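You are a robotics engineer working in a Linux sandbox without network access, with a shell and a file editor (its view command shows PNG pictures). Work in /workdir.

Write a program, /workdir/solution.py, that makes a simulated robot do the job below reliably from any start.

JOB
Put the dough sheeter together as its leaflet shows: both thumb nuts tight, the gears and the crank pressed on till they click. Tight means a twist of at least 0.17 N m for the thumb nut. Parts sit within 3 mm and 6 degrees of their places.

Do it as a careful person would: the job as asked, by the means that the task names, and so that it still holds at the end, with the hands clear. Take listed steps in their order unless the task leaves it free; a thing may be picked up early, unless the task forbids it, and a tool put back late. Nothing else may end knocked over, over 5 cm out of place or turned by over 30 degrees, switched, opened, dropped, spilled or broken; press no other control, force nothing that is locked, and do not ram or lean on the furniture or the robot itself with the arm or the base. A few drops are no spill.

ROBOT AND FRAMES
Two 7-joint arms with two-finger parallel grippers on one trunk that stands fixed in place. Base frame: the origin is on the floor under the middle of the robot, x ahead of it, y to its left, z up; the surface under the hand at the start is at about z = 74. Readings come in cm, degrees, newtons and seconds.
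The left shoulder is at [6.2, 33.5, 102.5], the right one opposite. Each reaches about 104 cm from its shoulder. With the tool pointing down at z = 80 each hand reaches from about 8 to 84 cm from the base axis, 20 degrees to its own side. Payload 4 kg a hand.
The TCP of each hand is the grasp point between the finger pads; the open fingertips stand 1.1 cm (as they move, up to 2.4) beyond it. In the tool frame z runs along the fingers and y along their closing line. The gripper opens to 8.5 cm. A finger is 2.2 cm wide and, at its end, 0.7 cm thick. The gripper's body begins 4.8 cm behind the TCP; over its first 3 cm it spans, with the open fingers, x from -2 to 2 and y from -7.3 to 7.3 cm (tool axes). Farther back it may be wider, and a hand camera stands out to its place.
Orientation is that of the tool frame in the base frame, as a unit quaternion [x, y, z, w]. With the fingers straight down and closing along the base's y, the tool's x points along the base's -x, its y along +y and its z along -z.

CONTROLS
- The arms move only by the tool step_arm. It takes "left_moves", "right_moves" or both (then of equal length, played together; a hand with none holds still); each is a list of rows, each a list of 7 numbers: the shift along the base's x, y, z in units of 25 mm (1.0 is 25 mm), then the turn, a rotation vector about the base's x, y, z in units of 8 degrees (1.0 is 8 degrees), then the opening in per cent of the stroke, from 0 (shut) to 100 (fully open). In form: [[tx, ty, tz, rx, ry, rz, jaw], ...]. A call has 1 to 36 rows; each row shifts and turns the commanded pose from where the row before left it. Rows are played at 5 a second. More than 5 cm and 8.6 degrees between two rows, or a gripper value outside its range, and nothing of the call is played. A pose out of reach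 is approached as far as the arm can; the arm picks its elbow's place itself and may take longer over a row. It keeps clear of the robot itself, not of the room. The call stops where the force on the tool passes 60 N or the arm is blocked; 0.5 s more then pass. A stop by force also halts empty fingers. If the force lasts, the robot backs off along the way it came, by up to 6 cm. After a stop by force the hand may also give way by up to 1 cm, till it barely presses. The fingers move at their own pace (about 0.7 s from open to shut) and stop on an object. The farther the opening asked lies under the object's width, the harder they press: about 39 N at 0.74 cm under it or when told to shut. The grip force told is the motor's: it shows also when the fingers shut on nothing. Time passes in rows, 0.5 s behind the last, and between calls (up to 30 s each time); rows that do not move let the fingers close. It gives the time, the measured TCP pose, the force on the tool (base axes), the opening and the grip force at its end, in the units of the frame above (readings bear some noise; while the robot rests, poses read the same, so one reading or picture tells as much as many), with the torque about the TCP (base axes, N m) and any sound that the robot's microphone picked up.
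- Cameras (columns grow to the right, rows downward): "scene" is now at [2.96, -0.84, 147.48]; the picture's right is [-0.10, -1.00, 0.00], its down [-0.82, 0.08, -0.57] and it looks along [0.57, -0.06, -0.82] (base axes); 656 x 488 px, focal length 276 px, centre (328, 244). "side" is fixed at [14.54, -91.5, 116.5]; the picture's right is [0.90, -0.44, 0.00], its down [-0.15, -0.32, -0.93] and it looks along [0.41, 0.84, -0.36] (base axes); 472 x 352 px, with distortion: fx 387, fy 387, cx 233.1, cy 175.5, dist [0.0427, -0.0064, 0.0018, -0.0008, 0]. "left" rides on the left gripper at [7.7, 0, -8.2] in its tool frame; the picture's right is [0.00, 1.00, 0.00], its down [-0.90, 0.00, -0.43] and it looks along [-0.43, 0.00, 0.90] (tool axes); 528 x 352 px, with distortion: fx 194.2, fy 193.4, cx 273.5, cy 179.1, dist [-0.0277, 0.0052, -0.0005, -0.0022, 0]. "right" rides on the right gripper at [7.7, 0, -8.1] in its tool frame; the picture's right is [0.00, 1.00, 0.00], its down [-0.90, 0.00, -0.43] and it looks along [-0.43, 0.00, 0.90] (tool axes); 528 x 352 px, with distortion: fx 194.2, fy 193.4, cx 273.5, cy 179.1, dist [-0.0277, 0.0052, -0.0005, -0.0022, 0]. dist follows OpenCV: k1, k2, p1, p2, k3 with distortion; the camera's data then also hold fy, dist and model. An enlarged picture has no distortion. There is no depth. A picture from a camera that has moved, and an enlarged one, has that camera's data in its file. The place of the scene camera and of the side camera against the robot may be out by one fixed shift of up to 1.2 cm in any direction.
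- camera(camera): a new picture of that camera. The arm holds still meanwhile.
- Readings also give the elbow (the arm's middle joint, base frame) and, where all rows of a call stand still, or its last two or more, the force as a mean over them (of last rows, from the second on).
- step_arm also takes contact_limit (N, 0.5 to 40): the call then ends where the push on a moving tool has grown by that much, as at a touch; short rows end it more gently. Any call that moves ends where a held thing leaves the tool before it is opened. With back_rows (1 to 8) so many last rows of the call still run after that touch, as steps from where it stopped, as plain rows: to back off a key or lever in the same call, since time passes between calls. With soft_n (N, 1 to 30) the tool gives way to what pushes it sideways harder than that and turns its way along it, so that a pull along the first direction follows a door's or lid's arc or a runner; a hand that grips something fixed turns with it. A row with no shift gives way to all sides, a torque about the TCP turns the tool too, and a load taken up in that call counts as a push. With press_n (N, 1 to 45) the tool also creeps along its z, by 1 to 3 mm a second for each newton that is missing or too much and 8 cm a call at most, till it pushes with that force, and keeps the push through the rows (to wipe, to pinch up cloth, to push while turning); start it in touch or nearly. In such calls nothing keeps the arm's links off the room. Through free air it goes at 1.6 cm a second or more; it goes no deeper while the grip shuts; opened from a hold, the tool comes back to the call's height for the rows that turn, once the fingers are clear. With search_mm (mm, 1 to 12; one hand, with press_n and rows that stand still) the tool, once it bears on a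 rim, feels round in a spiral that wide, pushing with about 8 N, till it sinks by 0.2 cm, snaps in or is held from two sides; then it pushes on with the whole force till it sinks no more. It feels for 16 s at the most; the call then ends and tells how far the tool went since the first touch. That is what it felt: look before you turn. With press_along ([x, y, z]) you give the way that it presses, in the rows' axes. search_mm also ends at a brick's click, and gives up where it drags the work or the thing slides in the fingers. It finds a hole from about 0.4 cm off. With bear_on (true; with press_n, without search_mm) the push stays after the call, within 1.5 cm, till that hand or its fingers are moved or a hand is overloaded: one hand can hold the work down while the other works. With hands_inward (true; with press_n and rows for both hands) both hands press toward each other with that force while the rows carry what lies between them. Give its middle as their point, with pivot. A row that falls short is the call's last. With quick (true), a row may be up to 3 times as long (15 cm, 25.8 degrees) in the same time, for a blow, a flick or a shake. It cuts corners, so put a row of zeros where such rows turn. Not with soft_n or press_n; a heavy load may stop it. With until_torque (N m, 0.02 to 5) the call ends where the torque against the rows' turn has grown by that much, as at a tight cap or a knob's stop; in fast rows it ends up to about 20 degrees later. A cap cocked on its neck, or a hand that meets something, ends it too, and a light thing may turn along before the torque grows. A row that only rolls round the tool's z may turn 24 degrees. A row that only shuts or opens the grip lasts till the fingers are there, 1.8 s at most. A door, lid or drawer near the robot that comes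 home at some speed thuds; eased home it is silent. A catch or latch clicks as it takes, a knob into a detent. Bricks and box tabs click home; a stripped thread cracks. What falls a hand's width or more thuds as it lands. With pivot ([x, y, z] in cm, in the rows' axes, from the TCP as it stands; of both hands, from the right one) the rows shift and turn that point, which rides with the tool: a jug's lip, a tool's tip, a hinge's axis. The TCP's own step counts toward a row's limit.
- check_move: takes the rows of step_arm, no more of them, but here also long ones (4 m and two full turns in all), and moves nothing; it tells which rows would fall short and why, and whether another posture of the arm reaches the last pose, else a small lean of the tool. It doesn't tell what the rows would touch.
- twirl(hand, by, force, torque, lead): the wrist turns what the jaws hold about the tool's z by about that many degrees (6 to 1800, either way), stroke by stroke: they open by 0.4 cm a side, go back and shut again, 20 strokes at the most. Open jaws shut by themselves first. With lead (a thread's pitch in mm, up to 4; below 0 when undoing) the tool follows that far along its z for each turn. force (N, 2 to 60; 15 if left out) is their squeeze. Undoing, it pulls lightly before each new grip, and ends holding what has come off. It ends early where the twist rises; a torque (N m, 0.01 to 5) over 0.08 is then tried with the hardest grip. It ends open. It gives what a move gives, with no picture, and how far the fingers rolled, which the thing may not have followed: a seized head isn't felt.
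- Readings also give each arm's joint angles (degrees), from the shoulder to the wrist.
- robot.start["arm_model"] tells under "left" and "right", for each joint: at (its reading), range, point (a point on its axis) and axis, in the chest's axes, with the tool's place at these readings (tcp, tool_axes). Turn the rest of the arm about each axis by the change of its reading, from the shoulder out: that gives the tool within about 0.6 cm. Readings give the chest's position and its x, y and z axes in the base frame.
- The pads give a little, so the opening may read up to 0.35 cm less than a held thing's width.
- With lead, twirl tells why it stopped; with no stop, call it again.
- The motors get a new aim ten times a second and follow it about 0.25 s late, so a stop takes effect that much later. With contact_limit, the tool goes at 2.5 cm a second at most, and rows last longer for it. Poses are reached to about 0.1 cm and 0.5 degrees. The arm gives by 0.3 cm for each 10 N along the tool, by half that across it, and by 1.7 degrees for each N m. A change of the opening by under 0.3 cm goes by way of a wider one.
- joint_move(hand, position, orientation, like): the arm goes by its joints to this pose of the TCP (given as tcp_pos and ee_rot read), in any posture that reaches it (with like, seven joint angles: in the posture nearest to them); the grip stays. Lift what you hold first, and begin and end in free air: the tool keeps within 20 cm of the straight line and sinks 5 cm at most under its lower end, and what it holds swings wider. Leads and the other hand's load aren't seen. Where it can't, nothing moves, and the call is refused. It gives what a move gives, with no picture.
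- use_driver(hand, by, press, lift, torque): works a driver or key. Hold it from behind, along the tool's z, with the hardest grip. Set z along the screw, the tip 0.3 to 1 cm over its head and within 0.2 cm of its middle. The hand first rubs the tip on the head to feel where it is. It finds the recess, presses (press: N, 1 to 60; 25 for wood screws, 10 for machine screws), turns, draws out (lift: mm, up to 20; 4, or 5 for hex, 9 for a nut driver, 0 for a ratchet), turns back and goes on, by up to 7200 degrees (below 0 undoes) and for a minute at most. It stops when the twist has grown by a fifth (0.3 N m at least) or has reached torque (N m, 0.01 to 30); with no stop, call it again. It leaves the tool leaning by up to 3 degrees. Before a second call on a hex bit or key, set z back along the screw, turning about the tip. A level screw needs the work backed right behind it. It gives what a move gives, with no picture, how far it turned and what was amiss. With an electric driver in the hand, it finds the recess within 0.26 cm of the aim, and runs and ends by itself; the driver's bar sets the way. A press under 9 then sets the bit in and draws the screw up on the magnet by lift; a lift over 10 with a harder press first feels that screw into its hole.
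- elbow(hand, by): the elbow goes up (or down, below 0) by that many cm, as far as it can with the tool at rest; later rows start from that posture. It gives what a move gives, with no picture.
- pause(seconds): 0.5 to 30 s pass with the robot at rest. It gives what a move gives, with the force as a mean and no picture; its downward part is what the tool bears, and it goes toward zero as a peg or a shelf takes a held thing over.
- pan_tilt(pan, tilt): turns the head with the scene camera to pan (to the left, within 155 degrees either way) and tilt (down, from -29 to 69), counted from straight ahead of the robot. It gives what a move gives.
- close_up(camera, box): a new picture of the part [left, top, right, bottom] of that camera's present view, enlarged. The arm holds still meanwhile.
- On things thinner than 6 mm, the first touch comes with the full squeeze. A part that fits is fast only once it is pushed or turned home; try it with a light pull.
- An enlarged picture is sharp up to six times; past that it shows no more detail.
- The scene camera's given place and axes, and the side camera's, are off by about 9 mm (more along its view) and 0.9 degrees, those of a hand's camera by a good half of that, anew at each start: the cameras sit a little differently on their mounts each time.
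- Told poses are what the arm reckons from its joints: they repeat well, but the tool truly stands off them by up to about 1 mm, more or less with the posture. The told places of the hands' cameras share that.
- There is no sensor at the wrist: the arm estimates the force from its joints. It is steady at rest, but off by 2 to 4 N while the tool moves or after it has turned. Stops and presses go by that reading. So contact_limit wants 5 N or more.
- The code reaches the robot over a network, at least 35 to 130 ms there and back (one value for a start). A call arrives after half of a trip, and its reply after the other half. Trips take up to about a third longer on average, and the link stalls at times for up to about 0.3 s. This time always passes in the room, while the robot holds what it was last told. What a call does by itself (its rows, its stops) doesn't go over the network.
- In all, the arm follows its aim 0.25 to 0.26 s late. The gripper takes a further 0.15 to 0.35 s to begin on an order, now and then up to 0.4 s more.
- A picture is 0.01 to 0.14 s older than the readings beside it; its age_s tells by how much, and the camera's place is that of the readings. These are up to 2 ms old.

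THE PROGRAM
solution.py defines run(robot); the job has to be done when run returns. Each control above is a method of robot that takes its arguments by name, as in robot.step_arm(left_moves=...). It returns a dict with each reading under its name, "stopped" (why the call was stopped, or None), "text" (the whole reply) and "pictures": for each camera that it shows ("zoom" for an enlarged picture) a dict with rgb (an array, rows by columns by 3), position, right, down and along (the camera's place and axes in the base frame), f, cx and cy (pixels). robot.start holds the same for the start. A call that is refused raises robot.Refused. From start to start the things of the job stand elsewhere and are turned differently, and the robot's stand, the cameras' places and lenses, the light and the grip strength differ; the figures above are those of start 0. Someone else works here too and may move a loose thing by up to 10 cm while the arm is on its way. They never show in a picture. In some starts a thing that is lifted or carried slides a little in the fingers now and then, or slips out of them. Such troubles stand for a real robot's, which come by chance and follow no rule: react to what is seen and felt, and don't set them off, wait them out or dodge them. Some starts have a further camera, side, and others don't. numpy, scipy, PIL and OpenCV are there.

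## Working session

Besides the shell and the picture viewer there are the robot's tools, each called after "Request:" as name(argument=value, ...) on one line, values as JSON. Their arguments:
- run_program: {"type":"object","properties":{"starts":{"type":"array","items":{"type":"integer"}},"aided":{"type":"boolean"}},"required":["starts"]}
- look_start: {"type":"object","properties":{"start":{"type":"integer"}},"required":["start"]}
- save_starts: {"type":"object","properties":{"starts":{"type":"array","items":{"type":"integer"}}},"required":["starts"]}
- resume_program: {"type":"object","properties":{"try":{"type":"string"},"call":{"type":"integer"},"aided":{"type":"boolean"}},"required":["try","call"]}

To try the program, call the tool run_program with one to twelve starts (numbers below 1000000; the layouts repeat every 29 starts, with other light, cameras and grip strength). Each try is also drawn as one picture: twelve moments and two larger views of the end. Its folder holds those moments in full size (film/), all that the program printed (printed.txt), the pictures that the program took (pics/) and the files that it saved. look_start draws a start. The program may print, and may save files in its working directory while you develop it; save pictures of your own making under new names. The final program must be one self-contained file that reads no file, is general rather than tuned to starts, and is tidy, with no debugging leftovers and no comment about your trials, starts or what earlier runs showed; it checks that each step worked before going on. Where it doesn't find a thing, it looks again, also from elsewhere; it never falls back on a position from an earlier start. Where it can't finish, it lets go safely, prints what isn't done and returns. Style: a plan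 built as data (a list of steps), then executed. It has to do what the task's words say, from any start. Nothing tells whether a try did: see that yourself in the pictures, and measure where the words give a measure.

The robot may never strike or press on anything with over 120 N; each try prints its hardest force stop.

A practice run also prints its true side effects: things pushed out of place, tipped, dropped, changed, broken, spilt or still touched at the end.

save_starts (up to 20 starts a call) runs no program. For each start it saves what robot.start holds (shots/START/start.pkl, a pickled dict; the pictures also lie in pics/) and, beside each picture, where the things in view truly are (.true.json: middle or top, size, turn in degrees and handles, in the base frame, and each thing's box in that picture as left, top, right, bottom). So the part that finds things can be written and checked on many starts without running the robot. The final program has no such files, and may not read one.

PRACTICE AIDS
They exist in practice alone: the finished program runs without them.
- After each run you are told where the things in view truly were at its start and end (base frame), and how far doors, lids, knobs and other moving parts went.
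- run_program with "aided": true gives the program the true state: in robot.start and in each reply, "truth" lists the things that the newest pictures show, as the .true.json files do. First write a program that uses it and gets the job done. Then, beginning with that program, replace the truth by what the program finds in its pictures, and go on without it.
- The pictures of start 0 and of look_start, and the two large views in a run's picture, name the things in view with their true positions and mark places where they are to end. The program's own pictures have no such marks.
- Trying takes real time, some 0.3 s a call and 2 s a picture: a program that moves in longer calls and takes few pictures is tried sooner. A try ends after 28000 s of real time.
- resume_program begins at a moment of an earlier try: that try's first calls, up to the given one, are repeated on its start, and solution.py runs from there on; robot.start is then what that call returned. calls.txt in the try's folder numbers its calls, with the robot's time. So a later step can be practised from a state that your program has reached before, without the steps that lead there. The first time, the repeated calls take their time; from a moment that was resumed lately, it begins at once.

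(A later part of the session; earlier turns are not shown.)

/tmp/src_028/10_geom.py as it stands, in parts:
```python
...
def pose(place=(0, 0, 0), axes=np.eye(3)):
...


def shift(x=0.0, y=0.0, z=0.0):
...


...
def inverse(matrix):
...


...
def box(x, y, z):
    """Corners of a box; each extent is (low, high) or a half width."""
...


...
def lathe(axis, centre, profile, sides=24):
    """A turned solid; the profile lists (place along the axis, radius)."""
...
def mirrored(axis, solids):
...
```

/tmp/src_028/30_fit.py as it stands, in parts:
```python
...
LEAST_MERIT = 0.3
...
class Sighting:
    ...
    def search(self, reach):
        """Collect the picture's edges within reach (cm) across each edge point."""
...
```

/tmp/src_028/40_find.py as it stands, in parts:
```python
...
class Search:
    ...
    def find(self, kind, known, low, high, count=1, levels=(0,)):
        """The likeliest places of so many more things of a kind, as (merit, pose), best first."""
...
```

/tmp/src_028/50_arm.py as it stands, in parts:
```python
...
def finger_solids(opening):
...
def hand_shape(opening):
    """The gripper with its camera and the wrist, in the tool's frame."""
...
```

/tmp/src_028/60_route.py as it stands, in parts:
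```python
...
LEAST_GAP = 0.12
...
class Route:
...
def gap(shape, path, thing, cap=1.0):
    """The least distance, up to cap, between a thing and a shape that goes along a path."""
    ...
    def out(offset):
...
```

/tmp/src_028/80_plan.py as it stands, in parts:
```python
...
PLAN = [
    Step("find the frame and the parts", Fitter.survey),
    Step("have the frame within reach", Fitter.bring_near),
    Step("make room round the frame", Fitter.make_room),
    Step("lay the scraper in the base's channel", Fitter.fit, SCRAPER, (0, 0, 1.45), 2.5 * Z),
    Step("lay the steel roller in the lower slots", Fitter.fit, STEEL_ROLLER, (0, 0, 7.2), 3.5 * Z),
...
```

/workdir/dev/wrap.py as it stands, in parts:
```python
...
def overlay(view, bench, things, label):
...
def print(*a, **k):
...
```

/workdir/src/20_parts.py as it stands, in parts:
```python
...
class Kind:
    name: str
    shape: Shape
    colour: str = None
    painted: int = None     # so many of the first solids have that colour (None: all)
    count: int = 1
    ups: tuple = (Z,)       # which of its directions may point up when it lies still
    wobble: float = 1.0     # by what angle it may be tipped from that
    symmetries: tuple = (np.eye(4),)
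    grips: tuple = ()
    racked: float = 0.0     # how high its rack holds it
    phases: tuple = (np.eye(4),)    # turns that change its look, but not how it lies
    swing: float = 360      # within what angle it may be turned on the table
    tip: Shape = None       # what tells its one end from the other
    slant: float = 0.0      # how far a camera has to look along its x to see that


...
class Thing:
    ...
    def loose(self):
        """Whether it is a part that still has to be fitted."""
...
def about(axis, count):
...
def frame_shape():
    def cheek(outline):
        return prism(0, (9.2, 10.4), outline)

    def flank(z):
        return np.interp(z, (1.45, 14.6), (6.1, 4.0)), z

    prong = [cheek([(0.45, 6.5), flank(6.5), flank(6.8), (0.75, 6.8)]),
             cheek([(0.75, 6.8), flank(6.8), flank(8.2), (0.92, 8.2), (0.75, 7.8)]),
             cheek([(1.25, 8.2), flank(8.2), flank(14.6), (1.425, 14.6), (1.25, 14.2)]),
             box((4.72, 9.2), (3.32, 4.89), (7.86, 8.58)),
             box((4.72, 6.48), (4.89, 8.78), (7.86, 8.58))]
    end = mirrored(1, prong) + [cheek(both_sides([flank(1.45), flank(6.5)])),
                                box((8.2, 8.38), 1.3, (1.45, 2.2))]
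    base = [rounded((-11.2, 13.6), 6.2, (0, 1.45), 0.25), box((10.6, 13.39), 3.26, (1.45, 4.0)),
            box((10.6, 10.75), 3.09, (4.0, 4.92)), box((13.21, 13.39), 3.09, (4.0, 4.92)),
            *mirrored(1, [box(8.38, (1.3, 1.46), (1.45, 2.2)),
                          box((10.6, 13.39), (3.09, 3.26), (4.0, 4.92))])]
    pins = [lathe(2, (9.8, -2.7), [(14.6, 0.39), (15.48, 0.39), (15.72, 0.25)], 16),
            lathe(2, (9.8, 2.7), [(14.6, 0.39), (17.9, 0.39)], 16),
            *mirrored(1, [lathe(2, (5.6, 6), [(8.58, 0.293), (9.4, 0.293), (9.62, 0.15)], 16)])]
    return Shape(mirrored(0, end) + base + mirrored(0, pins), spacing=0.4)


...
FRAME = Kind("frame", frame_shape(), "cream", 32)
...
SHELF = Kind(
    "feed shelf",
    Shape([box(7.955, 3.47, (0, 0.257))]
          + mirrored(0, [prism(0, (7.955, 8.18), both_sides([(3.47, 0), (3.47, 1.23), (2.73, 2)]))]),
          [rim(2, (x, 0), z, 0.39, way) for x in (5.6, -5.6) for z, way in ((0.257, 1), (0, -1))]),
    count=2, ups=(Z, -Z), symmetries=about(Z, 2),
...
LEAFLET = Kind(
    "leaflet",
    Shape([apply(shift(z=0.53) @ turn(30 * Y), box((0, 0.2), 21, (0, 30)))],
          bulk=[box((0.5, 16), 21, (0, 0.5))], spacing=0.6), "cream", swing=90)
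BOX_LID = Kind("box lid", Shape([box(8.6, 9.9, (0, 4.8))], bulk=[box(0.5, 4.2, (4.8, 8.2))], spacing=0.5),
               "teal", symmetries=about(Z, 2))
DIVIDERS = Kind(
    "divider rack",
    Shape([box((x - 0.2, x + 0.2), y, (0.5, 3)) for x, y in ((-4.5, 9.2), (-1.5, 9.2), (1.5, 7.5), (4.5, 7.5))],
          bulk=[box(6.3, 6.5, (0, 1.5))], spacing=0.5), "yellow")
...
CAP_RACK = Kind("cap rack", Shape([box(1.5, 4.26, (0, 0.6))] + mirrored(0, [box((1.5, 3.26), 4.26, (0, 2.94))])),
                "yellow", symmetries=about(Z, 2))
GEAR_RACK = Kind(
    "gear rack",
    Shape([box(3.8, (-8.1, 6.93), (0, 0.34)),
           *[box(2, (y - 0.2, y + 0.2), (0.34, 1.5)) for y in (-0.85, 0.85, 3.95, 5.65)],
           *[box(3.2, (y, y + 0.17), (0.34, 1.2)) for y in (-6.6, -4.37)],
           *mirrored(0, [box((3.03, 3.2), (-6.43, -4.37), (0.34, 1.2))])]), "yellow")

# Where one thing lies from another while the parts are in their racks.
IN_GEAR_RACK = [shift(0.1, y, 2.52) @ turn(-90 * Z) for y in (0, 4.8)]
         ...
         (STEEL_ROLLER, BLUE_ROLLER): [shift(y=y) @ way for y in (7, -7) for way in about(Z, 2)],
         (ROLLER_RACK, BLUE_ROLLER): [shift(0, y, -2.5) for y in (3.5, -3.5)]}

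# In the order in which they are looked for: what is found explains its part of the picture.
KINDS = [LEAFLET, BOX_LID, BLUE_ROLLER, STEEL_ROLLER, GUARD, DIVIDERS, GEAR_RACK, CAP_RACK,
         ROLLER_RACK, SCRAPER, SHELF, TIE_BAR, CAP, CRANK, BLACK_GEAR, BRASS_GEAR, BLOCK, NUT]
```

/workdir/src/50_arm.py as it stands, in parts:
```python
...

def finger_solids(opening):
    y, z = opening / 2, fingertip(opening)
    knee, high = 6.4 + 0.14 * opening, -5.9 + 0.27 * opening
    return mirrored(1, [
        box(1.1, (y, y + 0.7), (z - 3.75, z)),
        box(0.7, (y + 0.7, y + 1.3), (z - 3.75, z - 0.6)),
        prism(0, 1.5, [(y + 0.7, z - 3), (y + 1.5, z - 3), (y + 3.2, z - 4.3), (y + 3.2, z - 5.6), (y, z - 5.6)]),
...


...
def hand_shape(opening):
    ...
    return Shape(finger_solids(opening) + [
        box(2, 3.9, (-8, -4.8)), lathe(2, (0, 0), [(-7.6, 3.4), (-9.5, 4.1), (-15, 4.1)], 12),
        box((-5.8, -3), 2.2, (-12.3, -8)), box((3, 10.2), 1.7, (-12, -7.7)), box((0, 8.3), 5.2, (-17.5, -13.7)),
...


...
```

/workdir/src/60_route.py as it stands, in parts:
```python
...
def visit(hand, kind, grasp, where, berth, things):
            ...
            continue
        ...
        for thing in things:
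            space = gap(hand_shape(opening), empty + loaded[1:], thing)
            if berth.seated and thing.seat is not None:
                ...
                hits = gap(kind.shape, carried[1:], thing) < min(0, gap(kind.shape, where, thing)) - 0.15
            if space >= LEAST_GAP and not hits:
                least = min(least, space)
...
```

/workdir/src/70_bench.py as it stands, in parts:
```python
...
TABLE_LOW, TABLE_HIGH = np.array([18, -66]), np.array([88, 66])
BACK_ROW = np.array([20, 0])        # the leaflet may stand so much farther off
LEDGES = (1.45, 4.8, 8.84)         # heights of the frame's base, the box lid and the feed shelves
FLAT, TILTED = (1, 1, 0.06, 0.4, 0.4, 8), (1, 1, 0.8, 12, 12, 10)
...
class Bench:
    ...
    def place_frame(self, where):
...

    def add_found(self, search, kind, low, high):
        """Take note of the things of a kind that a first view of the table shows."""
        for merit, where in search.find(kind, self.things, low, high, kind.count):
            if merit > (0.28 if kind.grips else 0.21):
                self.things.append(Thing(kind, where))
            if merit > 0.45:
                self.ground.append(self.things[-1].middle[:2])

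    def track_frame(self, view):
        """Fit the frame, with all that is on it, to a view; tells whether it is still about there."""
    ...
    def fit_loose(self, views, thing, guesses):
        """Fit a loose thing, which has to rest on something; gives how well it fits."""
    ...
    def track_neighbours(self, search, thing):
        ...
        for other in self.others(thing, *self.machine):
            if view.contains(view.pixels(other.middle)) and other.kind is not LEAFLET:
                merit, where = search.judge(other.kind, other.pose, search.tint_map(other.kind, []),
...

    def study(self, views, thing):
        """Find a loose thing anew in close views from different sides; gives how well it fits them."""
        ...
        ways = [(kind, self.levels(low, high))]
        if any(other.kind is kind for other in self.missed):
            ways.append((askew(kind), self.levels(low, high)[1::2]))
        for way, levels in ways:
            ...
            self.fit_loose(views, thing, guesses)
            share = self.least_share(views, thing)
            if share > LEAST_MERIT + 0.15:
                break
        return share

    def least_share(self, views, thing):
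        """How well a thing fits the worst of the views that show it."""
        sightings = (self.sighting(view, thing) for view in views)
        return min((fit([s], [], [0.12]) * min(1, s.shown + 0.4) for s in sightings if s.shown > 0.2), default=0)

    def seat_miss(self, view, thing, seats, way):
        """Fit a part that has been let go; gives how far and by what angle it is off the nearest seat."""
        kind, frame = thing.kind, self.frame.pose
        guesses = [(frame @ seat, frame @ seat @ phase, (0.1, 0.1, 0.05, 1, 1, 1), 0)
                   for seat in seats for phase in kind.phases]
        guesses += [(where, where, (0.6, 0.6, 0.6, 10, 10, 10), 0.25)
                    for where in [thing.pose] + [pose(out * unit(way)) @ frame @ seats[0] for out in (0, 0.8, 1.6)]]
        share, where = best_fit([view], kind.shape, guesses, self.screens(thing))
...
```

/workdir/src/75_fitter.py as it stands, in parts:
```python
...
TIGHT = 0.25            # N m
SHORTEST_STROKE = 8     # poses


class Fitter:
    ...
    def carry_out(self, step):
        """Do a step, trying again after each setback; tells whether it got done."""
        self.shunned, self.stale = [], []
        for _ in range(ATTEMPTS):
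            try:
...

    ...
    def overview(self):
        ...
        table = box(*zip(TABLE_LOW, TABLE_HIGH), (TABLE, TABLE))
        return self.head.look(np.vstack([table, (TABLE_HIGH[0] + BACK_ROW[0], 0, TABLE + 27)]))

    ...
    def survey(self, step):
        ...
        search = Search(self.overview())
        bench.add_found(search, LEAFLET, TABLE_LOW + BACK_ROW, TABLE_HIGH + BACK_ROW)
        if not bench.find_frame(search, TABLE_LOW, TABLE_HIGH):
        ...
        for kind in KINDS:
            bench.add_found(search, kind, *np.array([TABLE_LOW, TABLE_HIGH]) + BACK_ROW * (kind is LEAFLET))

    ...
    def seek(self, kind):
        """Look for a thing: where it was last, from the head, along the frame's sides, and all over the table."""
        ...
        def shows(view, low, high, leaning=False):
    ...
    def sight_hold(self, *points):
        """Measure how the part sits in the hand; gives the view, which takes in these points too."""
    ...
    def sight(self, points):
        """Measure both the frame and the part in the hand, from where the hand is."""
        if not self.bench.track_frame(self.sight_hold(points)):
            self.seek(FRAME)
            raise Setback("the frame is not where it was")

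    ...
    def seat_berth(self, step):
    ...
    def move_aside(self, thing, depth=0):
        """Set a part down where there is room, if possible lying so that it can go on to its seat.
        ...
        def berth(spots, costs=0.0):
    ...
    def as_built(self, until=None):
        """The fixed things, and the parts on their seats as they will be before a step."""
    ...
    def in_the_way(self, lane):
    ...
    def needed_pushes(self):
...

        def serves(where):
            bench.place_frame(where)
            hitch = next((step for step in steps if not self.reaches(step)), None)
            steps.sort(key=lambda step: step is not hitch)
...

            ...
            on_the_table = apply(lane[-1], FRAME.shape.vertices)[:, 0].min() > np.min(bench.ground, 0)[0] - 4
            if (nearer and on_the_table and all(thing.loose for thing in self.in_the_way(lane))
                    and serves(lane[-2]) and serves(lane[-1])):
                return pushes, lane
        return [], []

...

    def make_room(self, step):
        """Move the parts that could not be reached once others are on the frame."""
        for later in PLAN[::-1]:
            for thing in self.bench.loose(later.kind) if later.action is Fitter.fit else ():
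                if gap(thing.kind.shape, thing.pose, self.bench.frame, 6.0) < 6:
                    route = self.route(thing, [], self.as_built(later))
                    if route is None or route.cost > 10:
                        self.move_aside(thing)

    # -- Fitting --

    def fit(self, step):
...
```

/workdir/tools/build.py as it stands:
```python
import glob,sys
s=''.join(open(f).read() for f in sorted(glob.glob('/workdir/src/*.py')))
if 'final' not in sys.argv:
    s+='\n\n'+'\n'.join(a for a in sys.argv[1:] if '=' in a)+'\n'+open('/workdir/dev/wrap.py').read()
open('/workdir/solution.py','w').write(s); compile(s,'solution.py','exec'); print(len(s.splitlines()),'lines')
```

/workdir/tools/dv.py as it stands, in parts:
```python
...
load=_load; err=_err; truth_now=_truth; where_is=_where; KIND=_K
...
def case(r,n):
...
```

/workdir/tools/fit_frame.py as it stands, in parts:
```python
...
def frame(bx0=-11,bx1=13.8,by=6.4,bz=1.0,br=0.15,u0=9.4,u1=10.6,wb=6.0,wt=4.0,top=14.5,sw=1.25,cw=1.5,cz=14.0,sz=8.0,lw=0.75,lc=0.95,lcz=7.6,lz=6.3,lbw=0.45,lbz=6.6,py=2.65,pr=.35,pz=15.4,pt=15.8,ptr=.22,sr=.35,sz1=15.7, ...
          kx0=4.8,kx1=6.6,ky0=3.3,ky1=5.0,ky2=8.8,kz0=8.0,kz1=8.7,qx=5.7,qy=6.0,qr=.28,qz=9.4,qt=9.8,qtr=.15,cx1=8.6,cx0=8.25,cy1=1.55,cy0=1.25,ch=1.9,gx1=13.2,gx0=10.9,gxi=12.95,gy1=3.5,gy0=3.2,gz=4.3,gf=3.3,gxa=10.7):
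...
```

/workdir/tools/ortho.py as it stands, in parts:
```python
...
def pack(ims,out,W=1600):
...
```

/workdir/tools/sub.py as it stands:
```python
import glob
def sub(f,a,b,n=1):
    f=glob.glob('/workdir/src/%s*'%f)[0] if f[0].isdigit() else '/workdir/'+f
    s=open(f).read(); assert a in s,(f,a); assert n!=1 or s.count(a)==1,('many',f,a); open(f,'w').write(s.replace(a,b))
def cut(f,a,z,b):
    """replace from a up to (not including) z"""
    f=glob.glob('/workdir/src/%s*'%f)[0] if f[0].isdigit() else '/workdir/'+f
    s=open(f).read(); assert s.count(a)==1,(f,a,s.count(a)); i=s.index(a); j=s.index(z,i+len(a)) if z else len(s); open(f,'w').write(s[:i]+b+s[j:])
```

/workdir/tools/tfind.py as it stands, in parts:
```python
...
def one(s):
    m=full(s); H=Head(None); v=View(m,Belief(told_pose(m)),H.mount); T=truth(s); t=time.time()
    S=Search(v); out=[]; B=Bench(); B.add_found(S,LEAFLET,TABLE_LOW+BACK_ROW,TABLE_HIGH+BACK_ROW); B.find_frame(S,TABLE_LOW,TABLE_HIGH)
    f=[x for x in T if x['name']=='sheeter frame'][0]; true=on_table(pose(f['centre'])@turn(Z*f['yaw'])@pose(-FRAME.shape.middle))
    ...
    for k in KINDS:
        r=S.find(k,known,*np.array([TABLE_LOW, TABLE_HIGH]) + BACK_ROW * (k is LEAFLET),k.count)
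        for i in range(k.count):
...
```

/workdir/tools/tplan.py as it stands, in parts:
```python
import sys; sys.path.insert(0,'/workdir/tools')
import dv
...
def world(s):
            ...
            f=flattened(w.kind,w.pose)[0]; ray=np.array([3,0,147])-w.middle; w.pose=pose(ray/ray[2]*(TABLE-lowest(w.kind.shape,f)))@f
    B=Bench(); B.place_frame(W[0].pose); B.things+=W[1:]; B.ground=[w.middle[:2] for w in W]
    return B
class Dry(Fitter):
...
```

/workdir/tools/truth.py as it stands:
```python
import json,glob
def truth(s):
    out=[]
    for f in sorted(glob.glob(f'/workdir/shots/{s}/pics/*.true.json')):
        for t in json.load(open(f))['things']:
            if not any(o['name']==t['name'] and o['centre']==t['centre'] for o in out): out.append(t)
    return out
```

View /workdir/view/a.png

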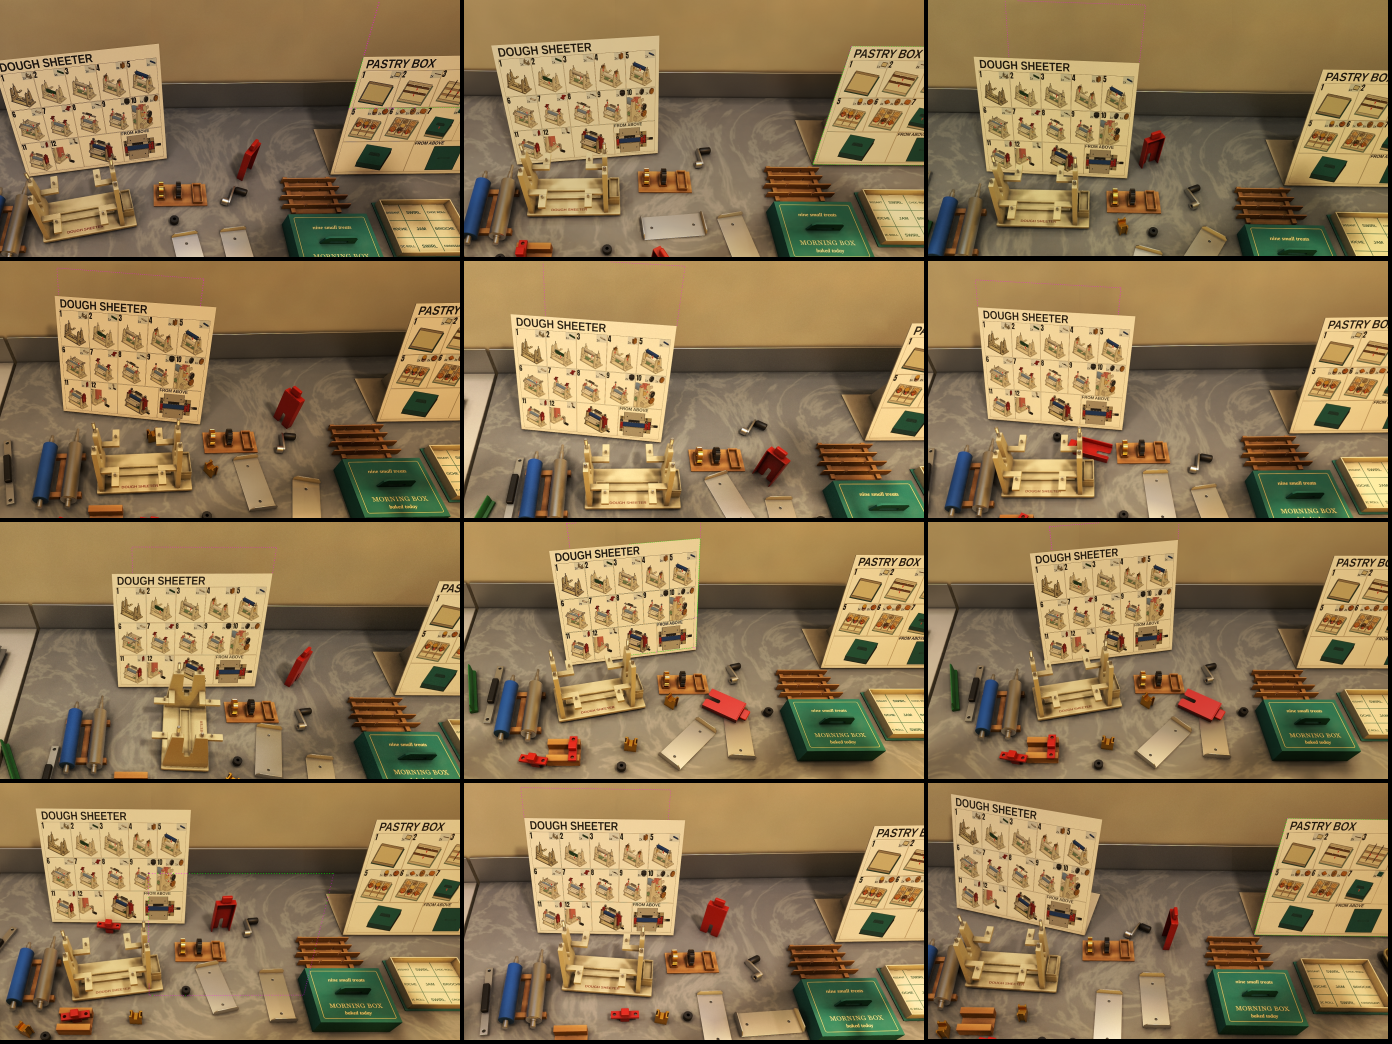

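```bash
cd /workdir && cat > /tmp/e17.py <<'EOF'
import sys; sys.path.insert(0,'/workdir/tools')
from sub import *
# palm
sub('50','''    return mirrored(1, [
        box(1.1, (y, y + 0.7), (z - 3.75, z)),''','''    return [box(2, 3.9, (-8, -4.8))] + mirrored(1, [
        box(1.1, (y, y + 0.7), (z - 3.75, z)),''')
sub('50','''        box(2, 3.9, (-8, -4.8)), lathe(2,''','''        lathe(2,''')
sub('50','def finger_solids(opening):\n','def finger_solids(opening):\n    """The palm and the fingers with their links."""\n')
# sight
sub('75','''        if not self.bench.track_frame(self.sight_hold(points)):
            self.seek(FRAME)
''','''        if not self.bench.track_frame(self.sight_hold(points)) and not self.bench.frame.studied:
            self.seek(FRAME)
            self.bench.frame.studied = True
''')
sub('75','''        self.shunned, self.stale = [], []
''','''        self.shunned, self.stale, self.bench.frame.studied = [], [], False
''')
# lift rule
cut('60','''            space = gap(hand_shape(opening), empty + loaded[1:], thing)''','''            if space >= LEAST_GAP''','''            space, apart = gap(hand_shape(opening), empty + loaded[1:], thing), gap(kind.shape, where, thing)
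            if berth.seated and thing.seat is not None:
                hits = gap(kind.shape, leaning, thing) < 0.3 or (apart > 0.5 and gap(kind.shape, carried, thing) < 0)
            elif berth.seated or apart > 0.6:
                hits = gap(kind.shape, carried, thing) < 0.35
            else:
                hits = gap(kind.shape, carried[1:], thing) < min(0, apart) - 0.15
''')
# make room
cut('75','    def make_room(','    # -- Fitting --','''    def make_room(self, step):
        """Move the parts that could not go straight to their seats once others are on the frame."""
        for later in PLAN[::-1]:
            for thing in self.bench.loose(later.kind) if later.action is Fitter.fit else ():
                things = self.as_built(later)
                if any(gap(thing.kind.shape, thing.pose, other, 12.0) < 12 for other in things if other.kind is SHELF):
                    route = self.route(thing, [self.seat_berth(later)], things)
                    if route is None or route.cost > 10:
                        self.move_aside(thing)

''')
# margin
sub('75','''            bench.place_frame(where)
            hitch''','''            bench.place_frame(shift(SPARE_REACH) @ where)
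            hitch''')
sub('75','''            if (nearer and on_the_table and all(thing.loose for thing in self.in_the_way(lane))
                    and serves(lane[-2]) and serves(lane[-1])):
''','''            if (nearer and on_the_table and all(thing.loose for thing in self.in_the_way(lane))
                    and serves(shift(1) @ lane[-1])):
''')
sub('75','SHORTEST_STROKE = 8     # poses\n','SHORTEST_STROKE = 8     # poses\nSPARE_REACH = 1.2\n')
# second leaflet
sub('20','''BOX_LID = Kind(''','''PASTRY_LEAFLET = replace(LEAFLET, name="pastry leaflet", offside=(10, -120))
BOX_LID = Kind(''')
sub('20','"cream", swing=90)','"cream", swing=90, offside=(20, 0))')
sub('20','''    tip: Shape = None ''','''    offside: tuple = (0, 0)     # how far from the working area it is looked for
    tip: Shape = None ''')
sub('20','''# Where one thing lies from another while the parts are in their racks.''','''# Where one thing is likely to be, seen from another; the picture has to bear it out.''')
sub('20','''for y in (3.5, -3.5)]}''','''for y in (3.5, -3.5)],
         (PASTRY_LEAFLET, DIVIDERS): [way @ shift(7.1, -28.5) for way in about(Z, 2)]}''')
sub('20','GUARD, DIVIDERS, GEAR_RACK, CAP_RACK,','GUARD, DIVIDERS, PASTRY_LEAFLET, GEAR_RACK, CAP_RACK,')
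sub('70','BACK_ROW = np.array([20, 0])        # the leaflet may stand so much farther off\n','')
sub('70','''    def add_found(self, search, kind, low, high):
        """Take note of the things of a kind that a first view of the table shows."""
        for merit, where in search.find(kind, self.things, low, high, kind.count):
            if merit > (0.28 if kind.grips else 0.21):
                self.things.append(Thing(kind, where))
            if merit > 0.45:
''','''    def add_found(self, search, kind):
        """Take note of the things of a kind that a first view of the table shows."""
        low, high = TABLE_LOW + kind.offside, TABLE_HIGH + kind.offside
        for merit, where in search.find(kind, self.things, low, high, kind.count):
            if merit > (0.28 if kind.grips else 0.21):
                self.things.append(Thing(kind, where))
            if merit > 0.45 and kind is not PASTRY_LEAFLET:
''')
sub('70','and other.kind is not LEAFLET:','and other.kind.shape is not LEAFLET.shape:')
sub('75','TABLE_HIGH[0] + BACK_ROW[0]','TABLE_HIGH[0] + 20')
sub('75','bench.add_found(search, LEAFLET, TABLE_LOW + BACK_ROW, TABLE_HIGH + BACK_ROW)','bench.add_found(search, LEAFLET)')
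sub('75','bench.add_found(search, kind, *np.array([TABLE_LOW, TABLE_HIGH]) + BACK_ROW * (kind is LEAFLET))','bench.add_found(search, kind)')
sub('tools/tfind.py','B.add_found(S,LEAFLET,TABLE_LOW+BACK_ROW,TABLE_HIGH+BACK_ROW)','B.add_found(S,LEAFLET)')
sub('tools/tfind.py','+ BACK_ROW * (k is LEAFLET)','+ k.offside')
sub('tools/tplan.py','for w in W]\n    return B','for w in W if w.kind is not PASTRY_LEAFLET]\n    return B')
EOF
python3 /tmp/e17.py && time python3 tools/tfind.py | sort -n
```

```text
       le bo bl st ge di pa ge ca ro sc feed  ti beari cr bl br beari thumb 
 0     75 58 54 81 72 32 51 49 55 81 74 61 59 67 69 51 54 79 48 64 63 83 82  32s
 1     82 45 54 79 33+38 60 47 40 74 66 61 21*51 56 36 44 74 50 61 47 75 67  35s
 2     66 39 52 78 54 38 57 47 41 60 73 52 47 50 60 49 51 79 62 60 54 78 74  33s
 3 FLIP86 57 55 71 64 40 60 49 53 70 71 66 55 59 59 44 49 75 51 57 53 79 75  31s
 4     87 39 51 77 63 40 55 48 60 77 73 57 49 60 63 58 47 75 47 63 58 75 75  39s
 5     88 38 49 77 70 37 60 51 57 75 64 65 50 55 74 69 46 72 56 59 53 80 79  28s
 6     59 44 55 80 69 37 52 56 60 66 77 69 61 55 62 59 55 78 53 62 59 81 81  34s
 7     84 41 51 74 63 35 63 48 54 72 77 55 51 55 65 59 48 76 50 58 49 77 74  37s
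 8     74 63 48 72 58 39 46 48 60 75 79 64 56 62 75 30 44 79 48 59 22 75 74  39s
 9     81 59 51 79 76 36 42 50 60 84 81 65 60 65 65 65 55 84 51 70 52 83 83  44s
10     77 52 49 79 68 37 61 51 55 71 81 60 54 49 61 56 48 74 61 58 51 72 70  41s
11     87 41 56 81 55 39 42 49 52 79 79 53 51 60 56 52 46 73 49 63 50 76 74  34s
12     73 56 54 74 56 35 52 52 55 79 76 65 64 60 68 67 56 85 46 67 64 83 80  32s
13     66 45 50 79 58 36 40 47 64 78 79 55 52 59 62 59 48 74 56 58 55 78 27* 35s
14     77 50 51 84 76 37 48 51 53 75 80 66 63 58 63 44 58 82 53 68 62 82 81  32s
15     84 48 52 77 69 34 54 50 56 73 73 58 56 69 59 46 51 74 42 59 58 76 37  27s
16     85 28 51 81 66 26 53 37 59 84 71 67 64 61 67 62 55 82 54 69 32 85 80  30s
17     88 47 56 88 60 37 61 54 61 83 79 60 56 59 60 59 55 73 46 71 59 85 80  30s
18     60 58 53 79 65 38 56 52 55 68 70 66 56 53 68 54 52 81 51 65 50 78 76  24s
19     87 48 45 72 55 39 55 45 48 75 81 53 52 64 62 61 48 77 55 62 50 77 76  23s
20     73 40 50 86 68 37 52 50 54 81 76 67 56 59 68 62 50 80 53 63 60 83 81  30s
21     71 60 53 86 66 39 56 51 59 73 83 65 60 61 74 65 56 82 47 68 60 85 85  27s
22     73 58 51 89 69 38 55 54 53 74 84 63 59 58 64 44 54 85 48 62 57 84 74  29s
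23     75 62 47 73 71 37 40 50 55 70 76 60 56 55 58 49 55 79 43 54 37 77 72  28s
24     84 60 52 73 58 38 57 52 49 72 80 58 57 60 66 60 49 73 54 60 58 81 81  26s
25     65 64 46 68 59 39 65 50 57 75 80 74 67 55 68 64 48 76 53 63 56 81 78  26s
26     71 52 54 83 72 34 56 50 57 81 85 59 54 61 69 68 58 80 46 63 61 83 83  27s
27     73 40 45 73 53 36 45 43 58 76 80 53 51 57 62 57 50 77 52 62 55 65 45  28s
28     72 54 53 80 60 34 55 51 41 84 76 59 56 61 67 65 56 80 51 62 60 82 80  22s
real	7m48.594s
user	14m0.292s
sys	0m3.059s
```

```bash
cd /workdir && python3 - <<'EOF'
import pickle,numpy as np
o=[]
for s in range(29):
    d=dict(pickle.load(open('data/found%d.pkl'%s,'rb'))); o.append(np.round((d['pastry leaflet']-d['divider rack'])[:3,3],0).astype(int).tolist())
print(o)
EOF
time python3 tools/tplan.py | sort -n
```

```text
[[7, -27, 1], [7, -28, 1], [8, -29, 1], [7, -29, 1], [7, -28, 1], [8, -29, 0], [6, -27, 2], [7, -29, 0], [7, -29, 1], [8, -29, 0], [7, -29, 1], [6, -27, 2], [7, -38, 1], [6, -28, 1], [8, -37, 1], [7, -28, 1], [8, -29, 0], [7, -29, 0], [7, -29, 1], [8, -29, 0], [8, -29, 0], [7, -28, 1], [7, -29, 1], [7, -28, 1], [7, -29, 1], [7, -28, 1], [7, -29, 1], [8, -29, 0], [7, -29, 1]]
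 0 [cap l3>58,8] [block l0>64,6] push[-8  0  0] 22s l1 l1 l2 l2 l1 l3 r5 r0 r1 r0 r0 . r1 . r4 r4 r4 r1 36s
 1 push[ 0 -4  0] 14s l1 l3 l3 r4 l2 l3 l4 l1 l6 l2 l1 . r3 . r4 r4 r12 r14 36s
 2 6s l1 l3 l2 l6 l1 l3 l4 l0 l4 l0 l0 . l0 . l6 r6 [guard r3>42,8] r4 [crank r3>50,-20] r1 32s
 3 7s l1 l2 l2 l2 l1 l3 l4 l1 r5 l2 l0 . l1 . l4 r5 r4 r1 24s
 4 6s l1 l2 l2 l3 l0 l3 l4 l1 l3 l0 l1 . l0 . r6 r4 r4 r1 23s
 5 6s l1 [roller l2>72,0] l5 l2 l2 l1 l3 l4 l0 l0 l0 l0 . l0 . r6 r4 r4 r1 38s
 6 7s l1 [roller l1>48,-28] l5 l2 l2 l1 l3 l3 l0 l1 l0 l0 . l0 . l6 r5 r4 r1 42s
 7 7s l2 l3 l2 l2 l1 l3 l4 l0 l1 l0 l0 . r3 . r4 r4 r4 r1 25s
 8 6s [roller l4>60,10] [cap l21>40,-36 TIPPED] r3 r1 r2 l10 l0 l3 l4 l0 r4 l2 l0 . l1 . r6 r5 r4 r1 82s
 9 7s l1 l5 l2 l2 l0 l3 r5 r3 r3 l2 l0 . l0 . r6 r4 r4 r1 31s
10 [cap l4>50,44] [cap l4>50,34] [block l6>72,50] [nut l1>66,-14] push[ 0 -8  0] push[-8  0  0] push[ 0  0 60] 34s [gear r7>56,-26] [gear r5>68,-24] l3 l1 l2 l3 l1 l3 r5 l2 l0 l0 l1 . r3 . l6 l4 l6 [crank r5>52,-12] l2 99s
11 8s l2 l3 l2 l9 l1 l3 l4 l2 l3 l0 l0 . l0 . r6 r4 [guard r3>54,-34] r4 r10 36s
12 6s l1 l4 l3 l3 l0 l3 l4 l0 l1 l0 l1 . r3 . r4 r4 r4 r1 26s
13 5s l1 l3 l2 r4 r2 r3 r3 r0 r0 l2 l1 . r3 . r5 r4 r4 r1 31s
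14 7s l1 l5 l3 l3 l1 l3 l3 l0 l1 l0 l0 . l0 . l6 r5 r4 r1 33s
15 6s l1 l3 l2 l2 l0 l3 l3 l0 l4 l1 l1 . l0 . r6 r4 r4 r1 24s
16 5s l1 l1 l3 l9 l1 l3 r4 r0 r1 l2 l1 . r3 . [guard r1>44,-14] r4 r4 r4 r1 52s
17 [block l0>44,-10] [nut l1>44,-24] push[12  0  0] 20s l1 l1 l2 l2 l1 l3 l3 l0 l3 l1 l0 . r2 . r5 [guard r2>58,-24] r4 r4 r1 60s
18 6s l1 l3 l2 l3 l0 l3 l2 l1 l6 l0 l0 . l0 . [guard l1>44,54] l6 r5 l5 r2 77s
19 8s l1 l1 l3 l3 l1 l3 r4 r0 r2 r1 r0 . r1 . r6 r5 r6 r1 33s
20 push[ 0 -2  0] 10s l1 l1 l2 l2 l0 [shelf r3>44,-16] l4 l4 l1 l0 l0 l1 . l0 . r6 r4 r4 r1 26s
21 6s l2 l2 l2 l2 l0 l3 l3 l0 l1 l0 l0 . l0 . l4 r5 [guard r1>42,-18] r4 r1 25s
22 6s l2 l1 l3 l3 l0 l3 l3 l1 l3 l0 l0 . l0 . l6 r5 r4 r1 30s
23 6s [cap l12>48,-14] l2 l3 l2 l3 l2 l3 l3 l0 l0 l0 l0 . l0 . l4 l4 r6 r1 24s
24 7s l1 l3 l2 l2 l1 l3 l3 l0 l2 l0 l0 . l0 . r6 r4 r4 r1 25s
25 5s l2 l1 l2 l4 l1 l3 l3 l0 l1 l0 l0 . l0 . l4 r5 [guard r2>34,10] r4 r1 19s
26 6s l2 l3 l2 l13 l0 l3 l4 l0 l1 l0 l0 . l0 . r6 r3 r4 r1 23s
27 5s l2 l1 l2 l2 l1 l3 l4 l1 l1 l0 l0 . r2 . r4 r3 r4 r1 18s
28 5s [guard l17>68,18] l1 [roller l1>34,-16] l5 l2 l3 l0 l3 l4 l0 l2 l0 l0 . l0 . r6 r4 l5 r2 45s
real	9m18.501s
user	17m38.776s
sys	0m4.551s
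```

```bash
cd /workdir && cat > /tmp/e18.py <<'EOF'
import sys; sys.path.insert(0,'/workdir/tools')
from sub import *
sub('70','''            share = self.least_share(views, thing)
            if share > LEAST_MERIT + 0.15:
                break
        return share
''','''            share = self.least_share(views, thing)
            if share > LEAST_MERIT + 0.15:
                return share
        return self.jiggle(views, thing, share) if len(ways) > 1 or thing.way is not None else share

    def jiggle(self, views, thing, share):
        """Try poses round that of a thing for as long as it comes to fit better."""
        for six in np.random.default_rng(0).normal(0, (0.8, 0.8, 0.6, 12, 12, 12), (5, 16, 6)):
            kept, pivot = thing.pose, pose(thing.middle)
            self.fit_loose(views, thing, [(pivot @ move, pivot @ move @ inverse(pivot) @ kept, TILTED, 0)
                                          for move in map(nudge, six)])
            share, before = self.least_share(views, thing), share
            if share < before + 0.01:
                thing.pose = kept
                return before
        return share
''')
EOF
python3 /tmp/e18.py; cat > /tmp/t8.py <<'EOF'
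import sys; sys.path.insert(0,'/workdir/tools')
import dv
from dv import *
def one(c):
    r,n=c.split(':'); b,v,a,k,tr=case(r,int(n)); t=a[0]; t0=time.time(); s=b.study(v,t)
    print(c,t.kind.name,'%.2f'%s,err(t),'mine %.0f'%np.degrees(np.arccos(t.pose[2,2])),'%.0fs'%(time.time()-t0),flush=True)
    return [cv2.resize(im,None,fx=340/im.shape[1],fy=340/im.shape[1],interpolation=cv2.INTER_AREA) for im in (overlay(x,b,[t],c)[0] for x in v)]
import multiprocessing as mp
with mp.Pool(2) as p: pack(sum(p.map(one,sys.argv[1:],1),[]),'a')
EOF
for r in 44 50; do grep "study feed shelf" runs/027_start$r/log.txt | awk '{print $2}' | wc -l; tools/l 027_$r 8 9 | grep "study feed" | sed 's/d\[[^]]*\]//' | grep -E "ERR \[-?[0-4]?\.[0-9]* -?[0-4]?\.[0-9]* " | head -8; done;  python3 /tmp/t8.py 028_57:153 028_57:159 028_57:173 028_57:170
```

```text
54
 429.1 #49 study feed shelf .51/(.73/81 .51/75)  [45.96 -20.33 75.02] yaw 4.5 low -.00 ERR [-.04 -.03 .02]
 490.1 #57 study feed shelf .47/(.72/81 .49/89)  [39.21 -38.23 75.01] yaw 28.0 up [-. .01 1. ] low -.02 ERR [.01 -.03 .01]
2233.1 #134 study feed shelf .02/(.26/73 .02/38)  [67.5 2.76 75.97] yaw -87.7 up [-.02 -.02 1. ] low .79 ERR [3.5 -1.24 -7.63]
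2269.6 #137 study feed shelf .04/(.03/92 .09/97)  [64.71 2.36 87.88] yaw -87.1 up [-.04 -. 1. ] low 12.55 ERR [.71 -1.64 4.28]
2917.8 #180 study feed shelf .02/(.03/52 .03/71)  [65.48 8.89 88.09] yaw 92.9 up [.03 -. -1. ] low 12.80 ERR [1.48 4.89 4.49]
33
 437.7 #49 study feed shelf .54/(.78/81 .56/90)  [32.28 -16.4 74.98] yaw -177.6 up [. -.01 1. ] low -.08 ERR [-.02 -. -.02]
 496.6 #57 study feed shelf .44/(.71/81 .42/90)  [39.2 -32.49 74.97] yaw -7.9 low -.04 ERR [-. .01 -.03]
028_57:153 feed shelf 0.04 ERR [ 1.4  -0.06 -0.66] tilt 21 mine 0 8s
028_57:159 feed shelf 0.34 ERR [0.06 0.   0.02] tilt 21 mine 21 35s
028_57:173 feed shelf 0.05 ERR [ 2.25 -2.89 -0.94] tilt 21 mine 106 28s
028_57:170 feed shelf 0.22 ERR [ 2.83 -0.39 -4.88] tilt 21 mine 93 32s
```

```bash
cd /workdir && cat > /tmp/e19.py <<'EOF'
import sys; sys.path.insert(0,'/workdir/tools')
from sub import *
sub('70',"if any(other.kind is kind for other in self.missed):\n            ways","if thing.way is not None or any(other.kind is kind for other in self.missed):\n            ways")
sub('70'," if len(ways) > 1 or thing.way is not None else share"," if len(ways) > 1 else share")
EOF
python3 /tmp/e19.py; python3 tools/build.py; cp -r src /tmp/src_029; python3 /tmp/t8.py 028_57:153
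```

```text
2682 lines
028_57:153 feed shelf 0.19 ERR [ 1.15 -0.57 -2.6 ] tilt 21 mine 63 32s
```

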